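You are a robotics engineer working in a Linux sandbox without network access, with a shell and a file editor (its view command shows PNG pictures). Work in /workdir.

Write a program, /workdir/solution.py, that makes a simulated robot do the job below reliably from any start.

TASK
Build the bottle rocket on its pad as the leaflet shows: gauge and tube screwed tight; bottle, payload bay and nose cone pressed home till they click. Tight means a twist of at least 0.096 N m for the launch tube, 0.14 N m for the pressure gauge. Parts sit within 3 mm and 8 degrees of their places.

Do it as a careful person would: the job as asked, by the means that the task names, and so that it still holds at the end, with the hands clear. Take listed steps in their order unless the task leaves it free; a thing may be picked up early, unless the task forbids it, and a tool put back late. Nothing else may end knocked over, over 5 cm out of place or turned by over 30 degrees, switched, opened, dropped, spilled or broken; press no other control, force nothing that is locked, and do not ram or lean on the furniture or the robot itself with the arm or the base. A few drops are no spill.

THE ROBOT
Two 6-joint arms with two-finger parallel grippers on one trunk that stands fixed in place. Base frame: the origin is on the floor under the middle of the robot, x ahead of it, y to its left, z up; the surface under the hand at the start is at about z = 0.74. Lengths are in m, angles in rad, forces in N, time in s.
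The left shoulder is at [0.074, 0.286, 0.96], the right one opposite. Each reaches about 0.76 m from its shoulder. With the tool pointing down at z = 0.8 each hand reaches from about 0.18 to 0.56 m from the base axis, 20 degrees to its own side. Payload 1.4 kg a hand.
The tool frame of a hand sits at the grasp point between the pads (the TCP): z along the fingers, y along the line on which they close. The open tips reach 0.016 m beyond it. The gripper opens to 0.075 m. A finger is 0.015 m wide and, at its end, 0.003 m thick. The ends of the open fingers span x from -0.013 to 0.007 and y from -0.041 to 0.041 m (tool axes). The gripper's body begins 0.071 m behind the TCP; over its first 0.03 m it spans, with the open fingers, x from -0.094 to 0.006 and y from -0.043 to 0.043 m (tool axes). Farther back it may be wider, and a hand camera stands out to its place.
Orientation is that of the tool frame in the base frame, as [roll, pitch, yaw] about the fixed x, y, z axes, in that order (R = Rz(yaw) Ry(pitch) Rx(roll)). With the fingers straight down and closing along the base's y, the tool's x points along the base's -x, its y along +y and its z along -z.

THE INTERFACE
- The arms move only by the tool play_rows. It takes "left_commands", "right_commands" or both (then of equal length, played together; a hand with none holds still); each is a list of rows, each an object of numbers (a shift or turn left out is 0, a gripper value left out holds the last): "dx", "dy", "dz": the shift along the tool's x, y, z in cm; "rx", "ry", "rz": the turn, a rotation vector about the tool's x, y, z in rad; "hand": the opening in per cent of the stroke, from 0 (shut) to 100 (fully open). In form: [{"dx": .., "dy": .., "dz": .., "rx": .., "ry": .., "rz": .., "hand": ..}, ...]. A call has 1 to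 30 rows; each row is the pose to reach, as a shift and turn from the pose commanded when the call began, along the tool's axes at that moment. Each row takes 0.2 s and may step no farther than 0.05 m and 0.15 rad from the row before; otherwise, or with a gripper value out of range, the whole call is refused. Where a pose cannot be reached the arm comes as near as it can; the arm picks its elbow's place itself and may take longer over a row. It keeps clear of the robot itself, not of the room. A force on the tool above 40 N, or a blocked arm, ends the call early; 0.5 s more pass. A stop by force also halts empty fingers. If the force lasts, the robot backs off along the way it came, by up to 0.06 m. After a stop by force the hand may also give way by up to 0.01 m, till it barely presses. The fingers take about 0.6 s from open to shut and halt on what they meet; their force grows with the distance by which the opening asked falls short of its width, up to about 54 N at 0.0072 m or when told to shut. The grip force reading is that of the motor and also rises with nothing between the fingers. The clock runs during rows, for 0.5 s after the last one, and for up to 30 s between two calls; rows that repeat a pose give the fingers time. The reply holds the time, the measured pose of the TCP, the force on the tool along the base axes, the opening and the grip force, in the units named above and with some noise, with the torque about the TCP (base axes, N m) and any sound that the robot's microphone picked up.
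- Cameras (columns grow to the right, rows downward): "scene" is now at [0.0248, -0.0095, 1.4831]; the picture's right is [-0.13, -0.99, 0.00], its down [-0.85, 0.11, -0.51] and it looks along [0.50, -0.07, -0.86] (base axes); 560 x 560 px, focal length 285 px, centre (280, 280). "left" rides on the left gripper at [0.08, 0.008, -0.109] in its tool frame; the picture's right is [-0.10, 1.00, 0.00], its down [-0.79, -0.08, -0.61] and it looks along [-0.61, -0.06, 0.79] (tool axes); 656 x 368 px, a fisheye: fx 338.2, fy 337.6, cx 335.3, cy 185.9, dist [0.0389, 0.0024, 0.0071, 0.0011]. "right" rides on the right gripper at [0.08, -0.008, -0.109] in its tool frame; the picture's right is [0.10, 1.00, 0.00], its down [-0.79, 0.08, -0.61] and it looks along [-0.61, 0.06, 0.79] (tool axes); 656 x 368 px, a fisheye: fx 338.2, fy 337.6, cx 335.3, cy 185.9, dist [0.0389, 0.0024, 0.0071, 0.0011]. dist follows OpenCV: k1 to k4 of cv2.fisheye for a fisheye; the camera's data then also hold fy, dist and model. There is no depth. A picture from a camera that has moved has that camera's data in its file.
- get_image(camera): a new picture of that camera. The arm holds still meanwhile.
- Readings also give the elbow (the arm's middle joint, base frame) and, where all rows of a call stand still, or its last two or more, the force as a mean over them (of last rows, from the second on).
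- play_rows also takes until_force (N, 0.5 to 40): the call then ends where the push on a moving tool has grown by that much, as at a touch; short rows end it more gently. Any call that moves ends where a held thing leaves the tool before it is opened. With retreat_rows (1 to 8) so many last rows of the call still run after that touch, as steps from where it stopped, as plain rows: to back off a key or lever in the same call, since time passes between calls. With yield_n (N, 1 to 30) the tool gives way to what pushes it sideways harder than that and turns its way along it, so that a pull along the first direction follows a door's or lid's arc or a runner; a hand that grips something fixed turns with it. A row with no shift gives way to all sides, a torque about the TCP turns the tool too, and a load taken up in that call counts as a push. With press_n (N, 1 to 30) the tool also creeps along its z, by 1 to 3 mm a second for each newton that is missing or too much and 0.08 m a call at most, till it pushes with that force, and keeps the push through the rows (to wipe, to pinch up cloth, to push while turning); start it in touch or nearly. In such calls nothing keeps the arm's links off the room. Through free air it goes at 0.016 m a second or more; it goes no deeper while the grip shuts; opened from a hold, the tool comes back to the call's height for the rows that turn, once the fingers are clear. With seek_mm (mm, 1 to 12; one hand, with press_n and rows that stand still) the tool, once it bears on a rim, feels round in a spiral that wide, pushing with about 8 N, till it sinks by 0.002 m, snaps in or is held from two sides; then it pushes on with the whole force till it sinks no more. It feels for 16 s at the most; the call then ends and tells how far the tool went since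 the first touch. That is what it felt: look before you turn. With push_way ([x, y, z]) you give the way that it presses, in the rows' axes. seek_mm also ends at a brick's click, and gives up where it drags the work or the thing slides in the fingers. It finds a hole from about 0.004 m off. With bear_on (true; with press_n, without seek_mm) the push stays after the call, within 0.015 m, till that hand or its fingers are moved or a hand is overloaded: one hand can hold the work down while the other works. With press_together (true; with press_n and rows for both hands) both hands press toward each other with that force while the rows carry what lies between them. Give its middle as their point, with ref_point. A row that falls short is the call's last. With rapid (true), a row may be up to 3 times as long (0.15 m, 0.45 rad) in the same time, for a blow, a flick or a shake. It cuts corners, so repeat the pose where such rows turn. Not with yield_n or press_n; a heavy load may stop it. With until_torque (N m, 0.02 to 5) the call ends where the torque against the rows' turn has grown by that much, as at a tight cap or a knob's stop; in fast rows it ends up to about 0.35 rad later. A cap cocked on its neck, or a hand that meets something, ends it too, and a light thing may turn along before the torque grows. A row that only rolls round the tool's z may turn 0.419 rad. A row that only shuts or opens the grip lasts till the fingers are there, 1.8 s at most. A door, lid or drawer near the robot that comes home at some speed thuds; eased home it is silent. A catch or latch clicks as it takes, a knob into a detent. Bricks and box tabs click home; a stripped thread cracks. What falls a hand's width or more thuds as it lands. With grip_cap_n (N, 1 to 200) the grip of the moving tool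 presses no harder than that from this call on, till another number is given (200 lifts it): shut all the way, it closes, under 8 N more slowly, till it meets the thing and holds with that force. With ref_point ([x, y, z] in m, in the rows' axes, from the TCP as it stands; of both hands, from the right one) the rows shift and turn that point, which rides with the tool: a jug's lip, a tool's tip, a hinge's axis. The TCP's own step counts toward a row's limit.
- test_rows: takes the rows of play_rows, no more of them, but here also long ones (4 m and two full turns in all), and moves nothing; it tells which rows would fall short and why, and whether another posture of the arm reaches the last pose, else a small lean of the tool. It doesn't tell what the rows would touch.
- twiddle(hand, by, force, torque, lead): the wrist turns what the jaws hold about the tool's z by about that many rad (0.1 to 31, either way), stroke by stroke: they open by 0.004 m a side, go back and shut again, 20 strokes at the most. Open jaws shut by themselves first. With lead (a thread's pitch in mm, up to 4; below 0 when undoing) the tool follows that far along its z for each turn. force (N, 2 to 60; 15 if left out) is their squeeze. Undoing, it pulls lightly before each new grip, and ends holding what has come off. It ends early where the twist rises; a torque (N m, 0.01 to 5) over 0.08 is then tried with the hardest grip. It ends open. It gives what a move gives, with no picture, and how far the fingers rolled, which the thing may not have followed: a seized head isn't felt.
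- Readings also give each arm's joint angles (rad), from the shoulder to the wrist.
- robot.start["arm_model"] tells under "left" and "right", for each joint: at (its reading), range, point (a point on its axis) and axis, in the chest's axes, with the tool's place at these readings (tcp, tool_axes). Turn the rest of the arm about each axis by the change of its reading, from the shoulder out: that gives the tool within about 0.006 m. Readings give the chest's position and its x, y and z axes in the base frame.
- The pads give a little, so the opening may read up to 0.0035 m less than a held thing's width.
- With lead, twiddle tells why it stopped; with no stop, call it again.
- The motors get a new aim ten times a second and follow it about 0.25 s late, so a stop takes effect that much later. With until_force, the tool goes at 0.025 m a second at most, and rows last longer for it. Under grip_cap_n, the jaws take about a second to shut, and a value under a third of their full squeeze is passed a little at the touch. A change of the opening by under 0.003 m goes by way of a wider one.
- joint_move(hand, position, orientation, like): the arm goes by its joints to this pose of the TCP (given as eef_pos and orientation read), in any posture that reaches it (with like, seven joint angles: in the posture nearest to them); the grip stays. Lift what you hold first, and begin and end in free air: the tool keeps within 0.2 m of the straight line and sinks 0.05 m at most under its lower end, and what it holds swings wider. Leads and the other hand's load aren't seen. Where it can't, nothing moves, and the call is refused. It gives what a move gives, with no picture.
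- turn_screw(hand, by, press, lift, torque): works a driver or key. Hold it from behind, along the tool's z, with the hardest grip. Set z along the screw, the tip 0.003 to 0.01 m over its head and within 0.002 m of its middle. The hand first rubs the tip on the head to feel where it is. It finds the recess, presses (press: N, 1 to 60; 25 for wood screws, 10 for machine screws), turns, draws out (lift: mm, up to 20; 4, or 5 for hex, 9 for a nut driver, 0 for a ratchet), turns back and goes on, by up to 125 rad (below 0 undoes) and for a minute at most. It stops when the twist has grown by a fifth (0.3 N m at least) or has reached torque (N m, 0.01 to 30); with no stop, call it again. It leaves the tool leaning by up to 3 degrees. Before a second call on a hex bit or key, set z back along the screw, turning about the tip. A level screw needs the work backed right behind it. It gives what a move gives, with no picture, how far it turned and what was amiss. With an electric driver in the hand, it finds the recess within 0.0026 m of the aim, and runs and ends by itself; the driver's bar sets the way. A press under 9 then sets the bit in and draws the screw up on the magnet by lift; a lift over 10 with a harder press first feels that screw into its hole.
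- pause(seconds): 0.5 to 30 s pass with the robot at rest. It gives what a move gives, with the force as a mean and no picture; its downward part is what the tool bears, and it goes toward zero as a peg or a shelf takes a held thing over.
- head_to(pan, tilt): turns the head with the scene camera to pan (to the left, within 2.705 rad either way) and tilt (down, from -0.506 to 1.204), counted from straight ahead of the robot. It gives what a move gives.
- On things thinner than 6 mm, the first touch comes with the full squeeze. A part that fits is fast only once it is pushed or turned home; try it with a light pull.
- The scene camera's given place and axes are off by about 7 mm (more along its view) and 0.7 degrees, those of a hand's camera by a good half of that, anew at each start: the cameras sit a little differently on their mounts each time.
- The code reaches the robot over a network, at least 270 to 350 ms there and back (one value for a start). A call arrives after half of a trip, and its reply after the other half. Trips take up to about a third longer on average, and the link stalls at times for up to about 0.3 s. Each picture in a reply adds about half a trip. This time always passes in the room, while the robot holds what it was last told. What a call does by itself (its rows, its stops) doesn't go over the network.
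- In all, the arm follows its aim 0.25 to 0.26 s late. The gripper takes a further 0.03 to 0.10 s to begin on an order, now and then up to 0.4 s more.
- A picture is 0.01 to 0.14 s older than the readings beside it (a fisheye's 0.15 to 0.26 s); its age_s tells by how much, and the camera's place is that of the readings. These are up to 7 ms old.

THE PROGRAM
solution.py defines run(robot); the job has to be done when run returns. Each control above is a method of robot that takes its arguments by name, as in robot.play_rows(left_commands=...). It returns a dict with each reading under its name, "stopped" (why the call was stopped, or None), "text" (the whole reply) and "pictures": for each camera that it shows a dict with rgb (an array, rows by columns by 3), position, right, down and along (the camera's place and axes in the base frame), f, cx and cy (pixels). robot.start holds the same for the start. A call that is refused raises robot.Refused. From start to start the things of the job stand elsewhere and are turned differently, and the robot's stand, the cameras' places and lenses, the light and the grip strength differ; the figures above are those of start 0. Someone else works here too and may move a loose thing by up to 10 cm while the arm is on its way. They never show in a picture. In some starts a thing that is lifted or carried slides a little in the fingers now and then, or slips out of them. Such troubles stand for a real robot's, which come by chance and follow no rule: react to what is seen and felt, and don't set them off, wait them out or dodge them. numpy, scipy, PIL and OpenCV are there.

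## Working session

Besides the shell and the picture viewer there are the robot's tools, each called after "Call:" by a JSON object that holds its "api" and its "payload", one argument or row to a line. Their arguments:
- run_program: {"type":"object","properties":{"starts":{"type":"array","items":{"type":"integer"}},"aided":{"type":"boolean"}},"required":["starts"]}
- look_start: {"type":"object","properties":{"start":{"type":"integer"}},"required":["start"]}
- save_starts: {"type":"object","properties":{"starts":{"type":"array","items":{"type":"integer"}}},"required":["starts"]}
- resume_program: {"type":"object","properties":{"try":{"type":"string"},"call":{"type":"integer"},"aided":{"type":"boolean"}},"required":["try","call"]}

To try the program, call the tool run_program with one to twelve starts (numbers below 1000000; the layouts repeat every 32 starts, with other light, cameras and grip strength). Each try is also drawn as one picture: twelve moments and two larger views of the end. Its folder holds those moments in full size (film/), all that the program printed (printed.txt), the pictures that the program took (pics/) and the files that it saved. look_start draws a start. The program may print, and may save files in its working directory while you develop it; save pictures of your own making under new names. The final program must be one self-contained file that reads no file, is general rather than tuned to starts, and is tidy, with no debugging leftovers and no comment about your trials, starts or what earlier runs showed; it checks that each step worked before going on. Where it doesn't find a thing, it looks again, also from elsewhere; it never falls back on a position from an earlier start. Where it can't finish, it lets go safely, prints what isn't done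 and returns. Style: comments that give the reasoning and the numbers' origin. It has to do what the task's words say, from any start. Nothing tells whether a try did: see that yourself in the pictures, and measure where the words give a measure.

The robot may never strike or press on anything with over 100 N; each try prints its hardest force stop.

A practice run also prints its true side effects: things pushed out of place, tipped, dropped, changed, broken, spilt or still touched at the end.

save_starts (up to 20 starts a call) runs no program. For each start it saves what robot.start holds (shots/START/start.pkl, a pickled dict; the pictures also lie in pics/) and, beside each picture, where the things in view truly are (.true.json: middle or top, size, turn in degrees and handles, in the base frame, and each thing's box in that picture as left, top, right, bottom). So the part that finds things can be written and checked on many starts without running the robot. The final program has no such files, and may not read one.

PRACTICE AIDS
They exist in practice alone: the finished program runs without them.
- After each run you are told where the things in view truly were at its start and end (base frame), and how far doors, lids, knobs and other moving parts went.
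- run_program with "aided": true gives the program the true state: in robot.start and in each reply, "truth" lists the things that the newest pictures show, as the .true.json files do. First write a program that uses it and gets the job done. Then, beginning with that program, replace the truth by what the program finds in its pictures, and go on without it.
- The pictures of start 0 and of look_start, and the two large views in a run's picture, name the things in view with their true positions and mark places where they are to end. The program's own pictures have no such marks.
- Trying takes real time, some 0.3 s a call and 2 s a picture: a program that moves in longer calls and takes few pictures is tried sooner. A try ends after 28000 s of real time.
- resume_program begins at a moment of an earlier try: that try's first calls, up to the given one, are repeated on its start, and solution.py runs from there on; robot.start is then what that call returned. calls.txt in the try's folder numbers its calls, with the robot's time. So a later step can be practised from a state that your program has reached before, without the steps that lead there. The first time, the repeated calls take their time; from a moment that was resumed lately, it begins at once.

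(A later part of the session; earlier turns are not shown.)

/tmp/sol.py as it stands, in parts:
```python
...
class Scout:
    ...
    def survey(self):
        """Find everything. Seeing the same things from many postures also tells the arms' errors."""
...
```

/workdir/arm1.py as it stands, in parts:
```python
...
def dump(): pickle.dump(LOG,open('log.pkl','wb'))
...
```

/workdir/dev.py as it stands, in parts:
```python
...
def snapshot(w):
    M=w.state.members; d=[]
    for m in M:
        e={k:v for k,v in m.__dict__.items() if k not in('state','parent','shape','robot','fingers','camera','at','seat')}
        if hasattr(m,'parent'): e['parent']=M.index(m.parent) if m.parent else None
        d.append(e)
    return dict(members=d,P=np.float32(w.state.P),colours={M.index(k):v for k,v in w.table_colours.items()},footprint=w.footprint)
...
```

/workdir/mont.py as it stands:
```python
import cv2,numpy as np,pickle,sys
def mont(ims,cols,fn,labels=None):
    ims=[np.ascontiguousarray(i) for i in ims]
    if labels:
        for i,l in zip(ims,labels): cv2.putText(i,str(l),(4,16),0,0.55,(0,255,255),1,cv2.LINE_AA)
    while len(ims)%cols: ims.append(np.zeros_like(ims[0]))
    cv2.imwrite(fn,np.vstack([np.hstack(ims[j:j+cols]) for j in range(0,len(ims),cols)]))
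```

```bash
cd /workdir && cat src/m_job.py
```

```text
# ---------------------------------------------------------------------------
# The job
# ---------------------------------------------------------------------------

# The leaflet's steps: the part, its base, the height of its seat over the base's foot, and its fit.
STEPS = [('gauge', 'stud', 0, Fit(0.0115, 0.0115, 0.0015, rests=0.006)),
         ('tube', 'socket', 0.004, Fit(0.016, 0.016, 0.0015, rests=0.006)),
         ('seal', 'tube', 0.016, Fit(0.079, 0.079, 0.001, rests=0.07, push=0, shove=0)),
         ('collar', 'tube', -0.004, Fit(0.028, 0.099, 0.0012)),
         ('can', 'collar', 0.038, Fit(0.008, 0.061, 0.0012)),
         *[('fin', 'can', 0, Fit(0.0443, 0.052, 0.0006, push=0, shove=3))] * 4,
         ('bottle', 'tube', 0.024, Fit(0.071, 0.073, 0.001, push=7, snaps=True)),
         ('bay', 'bottle', 0.117, Fit(0.022, 0.022, 0.001, push=7, snaps=True)),
         ('ballast', 'bay', 0.0245, Fit(0.008, 0.008, 0.0015, push=1)),
         ('chute', 'ballast', 0.013, Fit(0.005, 0.007, 0.0015, push=1)),
         ('nose', 'bay', 0.024, Fit(0.0086, 0.0475, 0.001, push=7, snaps=True))]
LATE_PARTS = ('bottle', 'bay', 'ballast', 'chute', 'nose')
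PITCH = 0.002
THREADS = dict(gauge=0.4, tube=0.28)
ANY_TURN = np.arange(0, TURN, SPIN_STEP)


class Job(Hands):
    def __init__(self, robot):
        super().__init__(robot)
        self.turning = None     # the seat of a part that is being turned on its base

    def work(self):
        self.survey()
        self.persist(self.look_ahead)
        for number, step in enumerate(STEPS):
            if done(self, number, step[0]): continue #DEV
            mark(self) #DEV
            self.persist(self.add, *step)
            if step[0] in ('fin', 'bottle', 'nose') and not self.free_rails():
                self.persist(self.square_fins, (2 if step[0] == 'fin' else 4) * DEG)

    def persist(self, task, *arguments):
        for self.world.setbacks in range(10):
            try:
                return task(*arguments)
            except Trouble as trouble:
                note('TROUBLE', trouble) #DEV
                last = trouble
                with contextlib.suppress(Trouble):
                    self.recover()
        raise last

    def recover(self):
        """Get the hands free of whatever went wrong."""
        thing, turning, self.turning = self.held(), self.turning, None
        if thing and turning:
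            self.let_go(turning)
        elif thing:
            thing.parent.ease()
            self.lift(thing, 0)

    def add(self, kind, base_kind, height, fit):
        """Fetch a part and fit it."""
        base, held = self.parts[base_kind], self.held()
        if held and (held.kind != kind or self.world.setbacks % 3 == 2):    # a new grip may do better
            self.set_aside(held)
        thing = self.held() or self.parts.get(kind) or self.next_fin()
        note(f'=== {kind}') #DEV
        if kind == 'seal' and thing.seat and thing.seat.base is base and not thing.found:
            self.comb(thing.seat)
        self.seek(thing)
        if thing.parent is base:    # from an attempt that was broken off
            if kind in THREADS and thing.seat.height() < fit.rests + 0.004:
                return self.screw(thing.seat)
            if kind not in THREADS and self.shows_home(thing.seat):
                return self.confirm(thing.seat)

        def goals(router):
            if kind == 'fin':
                return ([router.station(base.pose() @ rail, base, fit) for rail in self.free_rails()]
                        + ([] if router.in_hand else self.turned_rails(router, fit)))
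            return [router.station(base.pose() @ frame(height * UP), base, fit, ANY_TURN, kind in THREADS)]

        seat = self.bring(thing, goals)
        if kind in THREADS:
            return self.screw(seat)
        arm = thing.parent
        self.let_go(seat)
        self.confirm(seat, fit.snaps and 'snap' in arm.heard)

    def bring(self, thing, goals):
        """Take a thing to one of the stations that goals(router) gives, by way of other places if
        need be, and lower it there. Returns its seat; it is still held."""
        for _ in range(14):
            self.seek(self.parts['pad'])
            self.seek(thing)
            leg = self.next_leg(thing, goals)
            if leg.cost == np.inf:
                self.make_room(thing)
                continue
            note(f'leg {leg.cost:.1f} {leg.arm.name} tilt {math.degrees(math.acos(-leg.grip.pose[2, 2])):.0f}', 'goal' if leg.end is leg.goal else 'air' if leg.meeting else leg.end.pose[:3, 3] * 100) #DEV
            if leg.goal.turn:
                self.rotate_can(leg.goal.turn)
            elif thing.parent not in self.arms:
                self.take(thing, leg.arm, leg.grip, leg.taken_at)
                self.lift(thing)
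            elif leg.meeting:
                self.hand_over(thing, *leg.meeting)
            else:
                base, pose = leg.end.base, spun(leg.end.pose, leg.left_at)
                seat = Seat(thing, base, inv(base.pose()) @ pose if base else pose, leg.end.fit)
                self.lower(seat)
                if leg.end is leg.goal:
                    return seat
                self.let_go(seat)
        raise Trouble(f'the {thing.kind} has been set down time and again')

    def next_leg(self, thing, goals):
        """Plan a thing's route. Odd grips are thought of only if the good ones won't do well."""
        router = Router(self.world, thing, self.grip if thing.parent in self.arms else None)
        leg = router.route(goals(router))
        if router.in_hand or leg.cost < 5 * LEG_COST:
            return leg
        router = Router(self.world, thing, odd=True)
        return min(leg, router.route(goals(router)), key=lambda leg: leg.cost)

    def loose_parts(self):
        return [t for t in self.world.things if t.found and t.parent is None and t.kind not in FURNITURE]

    def can_take(self, thing):
        return any(Router(self.world, thing, odd=odd).source().cost.min() < 8 for odd in (False, True))

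    def make_room(self, thing):
        """Set aside a part that keeps the hands from a thing."""
        for other in sorted(self.loose_parts(), key=lambda t: norm(t.place() - thing.place()))[:5]:
            if other is not thing and not self.held():
                other.found = False
                helps = self.can_take(thing)
                other.found = True
                if helps and not self.can_take(thing) and self.can_take(other):
                    return self.set_aside(other)
        raise Trouble(f'no way to bring the {thing.kind} to its place')

    def look_ahead(self):
        """Set aside the parts that the finished rocket would shut in."""
        rocket = self.parts['rocket']
        for thing in filter(None, [self.held(), *self.loose_parts()]):
            rocket.found = True
            shut_in = thing.kind in LATE_PARTS and not self.can_take(thing)
            rocket.found = False
            if thing.parent in self.arms or shut_in and self.can_take(thing):
                self.set_aside(thing)

    def set_aside(self, thing):
        """Put a part well clear of the rocket, of the robot, and of the ways to the farthest parts."""
        note(f'=== aside {thing.kind}') #DEV
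        avoid = [np.linspace(self.parts['socket'].place(), (0.15, 0, TABLE), 9)]
        avoid += [np.linspace(shoulder(np.sign(t.place()[1])), t.place(), 20)[8:]
                  for t in self.loose_parts() if t is not thing and t.place()[0] > 0.62]

        def goals(router):
            stations = [station for more in router.relays() for station in more if not station.giver]
            for station in stations:
                apart = norm((np.vstack(avoid) - station.pose[:3, 3])[:, :2]).min()
                station.cost += 0 if station.base else (max(0.2 - apart, 0) / 0.03) ** 2
            return stations

        self.let_go(self.bring(thing, goals))

    def shows_home(self, seat):
        """Whether the last look found a thing in its seat: within the task's 3 mm, and upright."""
        there = seat.there()
        note(f'home? {seat.thing.kind}', there[:3, 3] * 1e3, 'lean %.1f' % (lean(there) / DEG), 'score %.2f' % self.world.scores.get(seat.thing, np.nan)) #DEV
        return self.world.scores.get(seat.thing, 0) > 0.13 and abs(there[2, 3]) < 0.003 and lean(there) < 6 * DEG

    def confirm(self, seat, felt=False):
        """Count a part as built if it has been felt to be fast in its seat, or shows there.
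        If it doesn't at once, each hand in turn goes to have a better look."""
        thing, lookouts = seat.thing, list(self.arms)
        while not (self.shows_home(seat) or felt):
            if not lookouts:
                self.doubt(thing)
                raise Trouble(f'the {thing.kind} does not sit in its place')
            self.lend_an_eye(lookouts.pop(), thing, [])
            self.look_closely(thing)
        thing.put(seat.base, spun(seat.local, heading(seat.there()[:3, 0])), six(0.4, 0.4, 0.6, 0.4, 0.4, 1))
        thing.built = True

    def comb(self, seat):
        """Run the fingers down both sides of the tube, in case the seal hangs askew on it."""
        note('=== comb') #DEV
        router = Router(self.world, seat.thing)
        station = router.station(seat.pose() @ frame(0.015 * UP), seat.base, seat.fit)
        costs = station.cost + [grip.cost for grip in router.grips]
        i, j = np.unravel_index(costs.argmin(), costs.shape)
        arm, grip = self.arms[i], router.grips[j]

        def aim(height):
            return spun(seat.pose() @ frame(height * UP), station.spin[i, j]) @ grip.pose

        arm.opening = 0.025     # between the tube's 20 mm and the seal's 33
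        self.travel(arm, aim(seat.fit.clear + 0.03))
        self.look(arm, seat.base)
        arm.settle(aim(seat.fit.clear + 0.012))
        arm.follow(arm.reach([aim(height) for height in np.linspace(seat.fit.clear, 0.015, 8)]), 0.005, until_force=12)
        self.release(arm, grip)

    def screw(self, seat):
        """Turn a part clockwise, stroke by stroke, until two strokes running find it tight."""
        thing = seat.thing
        note(f'=== screw {thing.kind}') #DEV
        if thing.parent in self.arms:
            self.turning = seat
            self.park(self.other(thing.parent))
            self.stroke(seat, self.room_to_turn(thing))
            self.turning = None
            self.let_go(seat)
            mark(self) #DEV
        arm, grip, spin, angle = Router(self.world, thing).swing(-TURN)
        self.turning = seat
        self.take(thing, arm, grip, spin)
        total, was_tight = 0, False
        while True:
            went, tight = self.stroke(seat, angle)
            total -= went
            note(f'total {total / TURN:.2f}') #DEV
            self.leave(seat)
            if tight and was_tight or total > 5 * TURN:
                break
            was_tight = tight
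            arm.follow(self.arc(arm, thing.pose() @ grip.pose, thing.pose(), -went), 0.02)
            self.look(arm, thing)
            note('height %.1f' % (1e3 * seat.height())) #DEV
            arm.settle(spun(thing.pose(), -went) @ grip.pose)
            self.shut(thing, arm, grip, -went)
        self.turning = None
        self.draw_back(arm, thing)
        if not tight:
            raise Trouble(f'the {thing.kind} does not get tight')
        self.confirm(seat, total > 1.2 * TURN)

    def stroke(self, seat, angle):
        """Turn a held part by up to angle. Returns how far it went, and whether it is tight."""
        arm, axis = seat.thing.parent, seat.base.pose()
        start = shifted(arm.tool, -0.003 * UP)
        free = arm.follow(self.arc(arm, start, axis, angle, -angle / TURN * PITCH), 0.012, until_torque=0.15)
        went = stop = self.turned(start, arm.tool, angle / 2)
        note(f'stroke {went:.2f} of {angle:.2f} M', (arm.moment * 100), 'F', arm.force, 'lag %.0f' % (arm.roll_lag() * 1e3)) #DEV
        if free:
            return went, False
        arm.lead[3:] = 0
        aim, upright = went, -arm.tool[2, 2]
        while aim > max(angle - 0.1, stop - 0.7):
            aim -= 0.05 if arm.roll_lag() < 0.015 else 0.025
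            arm.line(shifted(swung(start, axis[:3, 3], rot_z(aim)), aim / TURN * PITCH * UP))
            went = self.turned(start, arm.tool, angle / 2)
            note(f'  step {aim:.3f} {went:.3f} M', (arm.moment * 100), 'F', arm.force, 'lag %.0f' % (arm.roll_lag() * 1e3)) #DEV
            if arm.roll_lag() > 0.01 + 0.09 * THREADS[seat.thing.kind] * upright:
                return went, True
        return went, False

    def room_to_turn(self, thing):
        router = Router(self.world, thing, self.grip)
        costs = router.costs(spun(thing.pose(), -np.arange(1, 19) * SPIN_STEP), 0)[self.arms.index(thing.parent), :, -1]
        return -SPIN_STEP * max(np.cumprod(costs < costs[0] + 2.5).sum(), 1)

    def free_rails(self):
        taken = [fin.local[:3, 3] for fin in self.world.fins if fin.built]
        return [rail for rail in RAILS if all(norm(rail[:3, 3] - p) > 0.02 for p in taken)]

    def next_fin(self):
        """One that has gone astray, else the nearest: its slot is then free for passing on the far ones."""
        return min((fin for fin in self.world.fins if not fin.built),
                   key=lambda fin: fin.place()[0] * (fin.known() and fin.parent is not self.parts['can']))

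    def turned_rails(self, router, fit):
        """The stations that a fin could go to if the can, which is loose, were turned first."""
        can, rails = self.parts['can'], self.free_rails()
        saved, options = can.local, []
        askew = heading((inv(self.parts['pad'].pose()) @ can.pose())[:3, 0])
        for facing in np.arange(0, TURN, 15 * DEG) - askew:
            turn, rail = min(((wrap(facing - heading(rail[:3, 0])), rail) for rail in rails), key=lambda p: abs(p[0]))
            can.local = spun(saved, turn)
            station = router.station(can.pose() @ rail, can, fit)
            station.cost += 1 + 0.2 * abs(turn) + 0.3 * (abs(wrap(askew + turn, TURN / 4)) > 0.1)
            station.turn = turn * (abs(turn) > 0.1)
            options.append(station)
        can.local = saved
        return options

    def rotate_can(self, angle):
        can, collar = self.parts['can'], self.parts['collar']
        seat = Seat(can, collar, frame(0.038 * UP), None)
        note(f'turn can {angle / DEG:.0f}') #DEV
        while abs(angle) > 1.5 * DEG:
            arm, grip, spin, part = Router(self.world, can).swing(angle)
            self.turning = seat
            self.take(can, arm, grip, spin)
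            start = arm.tool
            arm.follow(self.arc(arm, start, collar.pose(), part), 0.012)
            arm.settle(swung(start, collar.place(), rot_z(part)))
            angle -= self.turned(start, arm.tool, part)
            self.turning = None
            self.let_go(seat)
            self.confirm(seat)

    def square_fins(self, within):
        """See that the fins stand square to the pad, as the leaflet shows them. The can is loose, and
        whatever rubs on it turns it."""
        can = self.parts['can']
        for _ in range(3):
            views = [self.look(arm, self.parts['pad']) for arm in self.arms if not arm.parked]
            turn = max(np.arange(-40, 50, 5) * DEG,
                       key=lambda a: self.world.poll(can, spun(can.pose(), a), views)[0] - 0.1 * abs(a))
            self.world.anchor(can, can.parent, spun(can.local, turn), six(0.4, 0.4, 0.6, 0.4, 0.4, 4), views)
            askew = wrap(heading((inv(self.parts['pad'].pose()) @ can.pose())[:3, 0]), TURN / 4)
            note(f'askew {askew / DEG:.1f}') #DEV
            if abs(askew) < within:
                return
            self.rotate_can(-askew)

    def wind_up(self):
        """Put down what is still held, and get the hands clear."""
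        for _ in range(3):
            with contextlib.suppress(Trouble):
                self.recover()
                if self.held():
                    self.set_aside(self.held())
        for arm in self.arms:
            with contextlib.suppress(Trouble):
                self.park(arm)

    def missing(self):
        return [thing.kind for thing in self.world.things
                if thing.kind in HOLDS and not thing.built]


def run(robot):
    job = Job(robot)
    try:
        job.work()
    except Trouble as trouble:
        print(f'Given up, because {trouble}. Not fitted: {", ".join(job.missing()) or "nothing"}.')
    job.wind_up()
```

```bash
cd /workdir && cat off.py sv2.py build.py; cat src/shades.txt | head -60; ls *.py
```

```text
# offline helpers: exec'd on top of the program's source
import sys,pickle,json,time,os,glob
sys.path.insert(0,'/workdir')
import build as _b
open('/tmp/sol.py','w').write(_b.source(upto=os.environ.get('UPTO','z')))
exec(compile(open('/tmp/sol.py').read(),'/tmp/sol.py','exec'))
from mont import mont
np.set_printoptions(precision=2,suppress=True,linewidth=200)
NAMES={'launch pad':'pad','neck seal':'seal','release collar':'collar','fin can':'can','rocket fin':'fin','ballast weight':'ballast','rolled parachute':'chute','launch tube':'tube','rocket bottle':'bottle','payload bay':'bay','nose cone':'nose','pressure gauge':'gauge','fin holder':'rack','bottle holder':'stand'}
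def truepose(t):
    n=NAMES[t['name']]; R=rot_z(t['yaw']*DEG); p=np.array([*t['centre'][:2],t['foot_top_z'][0]])
    if n=='pad': p=p-R@[0.010,0,0]
    if n=='fin': p=p-R@[0.0275,0,0]
    return n,frame(p,R)
def layout(i):
    import tab; T=tab.things(i%32); out={}
    for k,t in T.items():
        if k!='fins': n,P=truepose(t); out[n]=P
    if 'rack' not in out:
        P=[truepose(t)[1] for t in T['fins']]
        out['rack']=frame([*(np.mean([p[:3,3] for p in P],0)+P[0][:3,0]*.0255)[:2],TABLE],P[0][:3,:3])
    P=out['tube']; out['stand']=frame([*(P[:3,3]-P[:3,0]*.05)[:2],TABLE],P[:3,:3]@rot_z(TURN/2))
    return out
def overlay(w,view,zoom=1,crop=None,gamma=.8):
    im=(255*(np.clip(view.rgb[:,:,::-1],0,255)/255.)**gamma).astype(np.uint8)
    o=np.zeros(2)
    if crop: o=np.array(crop[:2]); im=im[crop[1]:crop[3],crop[0]:crop[2]]
    im=cv2.resize(im,None,fx=zoom,fy=zoom,interpolation=cv2.INTER_CUBIC)
    nodes=[t for t in w.things if t.known()]+(view.camera.parent.fingers if view.camera is not w.head_camera else [])
    for n,(e,c,s) in view.outlines(nodes,w.bodies(view.camera)).items():
        for p,cc in zip(view.project(carry(n.pose(),e[:,:3])),c):
            cv2.circle(im,tuple((((p-o+.5)*zoom-.5)*16).astype(int).tolist()),int(6+4*zoom),(255,255,0) if cc[0]!=cc[1] else (255,0,255),-1,cv2.LINE_AA,4)
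    return im
_d=open('/workdir/dev.py').read()
exec(_d[_d.index('def snapshot'):_d.index('class Tap')]); exec(_d[_d.index('def loadall'):_d.index('CPU=[0]')])
from PIL import Image
class FakeRobot:
    def __init__(s,i=0): s.start=pickle.load(open(f'/workdir/shots/{i}/start.pkl','rb'))
def rundir(r):
    return glob.glob(f'/workdir/runs/{r}')[0] if '_' in str(r) else sorted(glob.glob(f'/workdir/runs/{int(r):03d}_*'))[0]
def newworld():
    r=FakeRobot(); return World(r.start,functools.partial(Arm,r))
def picture(d,l,w):
    cam=w.state.members[l['camera']]; name='scene' if cam is w.head_camera else cam.parent.name
    return dict(l['pic'],rgb=np.array(Image.open(picfiles(d).get(l['n'],f"{d}/pics/000_{name}.png")).convert('RGB'))),cam
@functools.lru_cache(None)
def picfiles(d):
    calls=[int(x.split()[0]) for x in open(d+'/calls.txt') if 'get_image' in x]
    fs=sorted((f for f in glob.glob(d+'/pics/*.png') if not os.path.basename(f).startswith('000')),key=lambda f:int(os.path.basename(f).split('_')[0]))
    return dict(zip(calls[::-1],fs[::-1]))
def replay(d,l,w=None):
    """restore the world before a logged look, and redo it"""
    w=w or newworld(); restore(w,l['world']); p,cam=picture(d,l,w); M=w.state.members
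    return w,w.study(p,cam,[M[k] for k in l['focus']],l['search'])
def setread(w,l):
    M=w.state.members
    for a in w.arms:
        e=l['world']['members'][M.index(a)]; T=e['reading']
        a.read({f'{a.name}_eef_pos':T[:3,3],f'{a.name}_orientation':Rotation.from_matrix(T[:3,:3]).as_euler('xyz'),f'{a.name}_finger_gap':e['gap'],f'{a.name}_wrist_force':e['force'],f'{a.name}_moment':e['moment']})
    w.head.local=l['world']['members'][M.index(w.head)]['local']
def note(*a): pass
def rerun(d,each=None):
    """redo the survey of a run with the present code"""
    L=loadall(d+'/looks.pkl'); r=FakeRobot(); r.head_to=lambda **k:None; j=Job(r); w=j.world; M=w.state.members; it=iter(L); j.views=[]
    for a in w.arms: a.camera.local=L[0]['world']['members'][M.index(a.camera)]['local']
    def look(arm=None,*focus,widely=False):
        l=next(it); setread(w,l); p,cam=picture(d,l,w); v=w.study(p,cam,focus,widely); j.views.append(v)
        if each: each(w,v,l)
        return v
    j.look=j.look_from_above=look; j.travel=j.park=lambda *a,**k:None; j.survey()
    return j
def errors(w,i):
    L=layout(i); out={}
    for k,T in L.items():
        t=w.parts[k]
        out[k]=(t.place()-T[:3,3])*1e3 if t.known() else None
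    return out
def load(d):
    i=int(d.split('start')[1]); w=newworld(); restore(w,pickle.load(open(f'/workdir/worlds/{i%32}.pkl','rb'))); V=[]
    for l in loadall(d+'/looks.pkl')[:13]:
        setread(w,l); p,cam=picture(d,l,w); v=View(p,cam,w.posture()); v.read_colours(w.bodies(cam),w.table_colours.get(cam)); V.append(v)
    return i,w,V
def atlook(r,n):
    """a Job whose world is as it was just after the look at call n"""
    d=rundir(r); l=[l for l in loadall(d+'/looks.pkl') if l['n']==n][0]; j=Job(FakeRobot()); w,v=replay(d,l,j.world); j.view=v
    if l.get('grip'): j.grip=Grip(**l['grip'])
    return j
def show(r,ns,out='v/a.png',cols=2,after=True,zoom=1,crop=None):
    d=rundir(r); L=loadall(d+'/looks.pkl'); ims=[]
    for l in L:
        if l['n'] in ns:
            w,v=replay(d,l); im=overlay(w,v,zoom,crop); im=cv2.resize(im,(656,368)) if im.shape[0]==560 and not crop else im
            cv2.putText(im,str(l['n']),(5,20),0,.6,(0,255,0),2); ims.append(im)
    ims+=[ims[0]*0]*(-len(ims)%cols)
    cv2.imwrite(out,np.vstack([np.hstack(ims[k:k+cols]) for k in range(0,len(ims),cols)]))
exec(open('/workdir/off.py').read())
from multiprocessing import Pool
def one(d):
    i=int(d.split('start')[1]); j=rerun(d); w=j.world
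    return {k:sorted([x[0] for x in p],reverse=True)[:2] for k,p in j.polls.items()}
ds=[d for p in sys.argv[1:] for d in sorted(glob.glob(f'/workdir/runs/{p}*'))]
with Pool(2) as P: R=[r for r in P.map(one,ds,1) if r]
for k in R[0]: print(k,sorted(r[k][0] for r in R if r.get(k))[:8],'rivals',sorted((r[k][1] for r in R if len(r.get(k,[]))>1),reverse=True)[:4])
import sys,glob,re,os
def source(dev=True,upto='z'):
    out=''
    for f in sorted(glob.glob('/workdir/src/[a-z]_*.py')):
        if os.path.basename(f)[0]>upto: continue
        out+=open(f).read()
    out=out.replace('#SHADES\n',open('/workdir/src/shades.txt').read())
    if not dev: out=''.join(l for l in out.splitlines(True) if '#DEV' not in l)
    return out
if __name__=='__main__':
    final='final' in sys.argv
    s=source(not final)
    if not final:
        s+=open('/workdir/dev.py').read()
        for extra in sys.argv[1:]: s+=open(extra).read()
    open('/workdir/solution.py','w').write(s); compile(s,'solution.py','exec'); print(len(s.splitlines()),'lines')
SHADES = [
    ('table', 0.000, 0.000, -0.010, 0.021, 0.029, 0.140, -0.59, 0.00, 0.00),
    ('table', 0.015, -0.020, -0.240, 0.028, 0.038, 0.140, -0.70, 0.00, 0.00),
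    ('table', 0.025, -0.035, 0.480, 0.022, 0.028, 0.160, -0.60, 0.00, 0.00),
    ('green', -0.131, -0.210, -0.720, 0.075, 0.070, 0.300, 0.45, 0.65, 0.01),
    ('green', -0.137, -0.286, -0.416, 0.031, 0.042, 0.127, -0.12, 0.34, 0.19),
    ('red', 1.252, -0.194, -0.730, 0.154, 0.113, 0.239, -0.50, -0.41, 0.46),
    ('red', 0.950, -0.080, -1.450, 0.200, 0.110, 0.300, -0.50, 0.00, 0.00),
    ('yellow', 0.311, -1.382, -0.384, 0.049, 0.339, 0.335, -0.65, -0.50, 0.55),
    ('blue', -0.529, 0.550, -0.769, 0.151, 0.090, 0.290, -0.87, 0.58, -0.66),
    ('orange', 0.624, -0.528, -0.674, 0.079, 0.152, 0.316, -0.93, -0.25, 0.28),
    ('orange', 0.645, -0.570, -0.229, 0.053, 0.117, 0.154, -0.90, -0.55, 0.47),
    ('wood', 0.380, -0.455, -0.367, 0.040, 0.066, 0.263, -0.59, -0.14, -0.06),
    ('white', 0.110, -0.080, -0.300, 0.035, 0.045, 0.220, -0.75, 0.00, 0.00),
    ('white', 0.110, -0.092, 0.022, 0.050, 0.067, 0.195, -0.87, 0.07, 0.03),
    ('white', 0.133, -0.113, 0.300, 0.024, 0.034, 0.194, -0.74, 0.09, -0.04),
    ('grey', 0.081, -0.072, -0.502, 0.042, 0.044, 0.422, 0.09, 0.20, -0.06),
    ('lead', 0.072, -0.013, -1.146, 0.047, 0.062, 0.291, -0.59, -0.08, 0.10),
    ('lead', 0.101, -0.047, -0.617, 0.024, 0.034, 0.241, -0.63, 0.09, 0.01),
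    ('black', 0.065, -0.045, -1.070, 0.051, 0.055, 0.426, -0.72, 0.07, -0.18),
    ('black', -0.020, -0.180, -1.200, 0.080, 0.080, 0.280, 0.30, 0.00, 0.00),
    ('brass', 0.288, -0.922, -0.536, 0.082, 0.242, 0.311, -0.81, -0.01, 0.42),
    ('brass', 0.190, -1.070, -1.460, 0.100, 0.270, 0.350, -0.50, 0.00, 0.00),
    ('paper', 0.120, -0.090, 0.080, 0.035, 0.045, 0.300, -0.70, 0.00, 0.00),
    ('hand', 0.094, -0.069, -0.957, 0.054, 0.054, 0.197, -0.68, 0.27, -0.15),
    ('hand', -0.020, 0.000, -1.200, 0.110, 0.090, 0.250, -0.30, 0.00, 0.00),
]
an1.py
an2.py
an3.py
an4.py
an5.py
an6.py
arm1.py
body.py
build.py
cap.py
cy.py
dev.py
e1.py
e10.py
e11.py
e12.py
e13.py
e2.py
e3.py
e9.py
es.py
es2.py
fa.py
fall.py
fg.py
fl.py
geo.py
gfit.py
gmm.py
h2.py
hy.py
jd.py
jd2.py
jq.py
kin0.py
ks.py
lg.py
lib0.py
lib1.py
lk.py
mess.py
mont.py
ms.py
mv.py
off.py
ov.py
raw.py
reg.py
rp.py
sfm.py
sh.py
sheet.py
solution.py
sq.py
sub.py
sv.py
sv2.py
syn.py
t.py
t2.py
t3.py
tab.py
train.py
train2.py
why.py
```

```bash
cd /workdir && cat > x_survey.py <<'EOF'

def STOP(job):
    job.survey(); job.wind_up=lambda:None
    pickle.dump(snapshot(job.world),open('world.pkl','wb'))
EOF
python3 build.py x_survey.py
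```

```text
2786 lines
```

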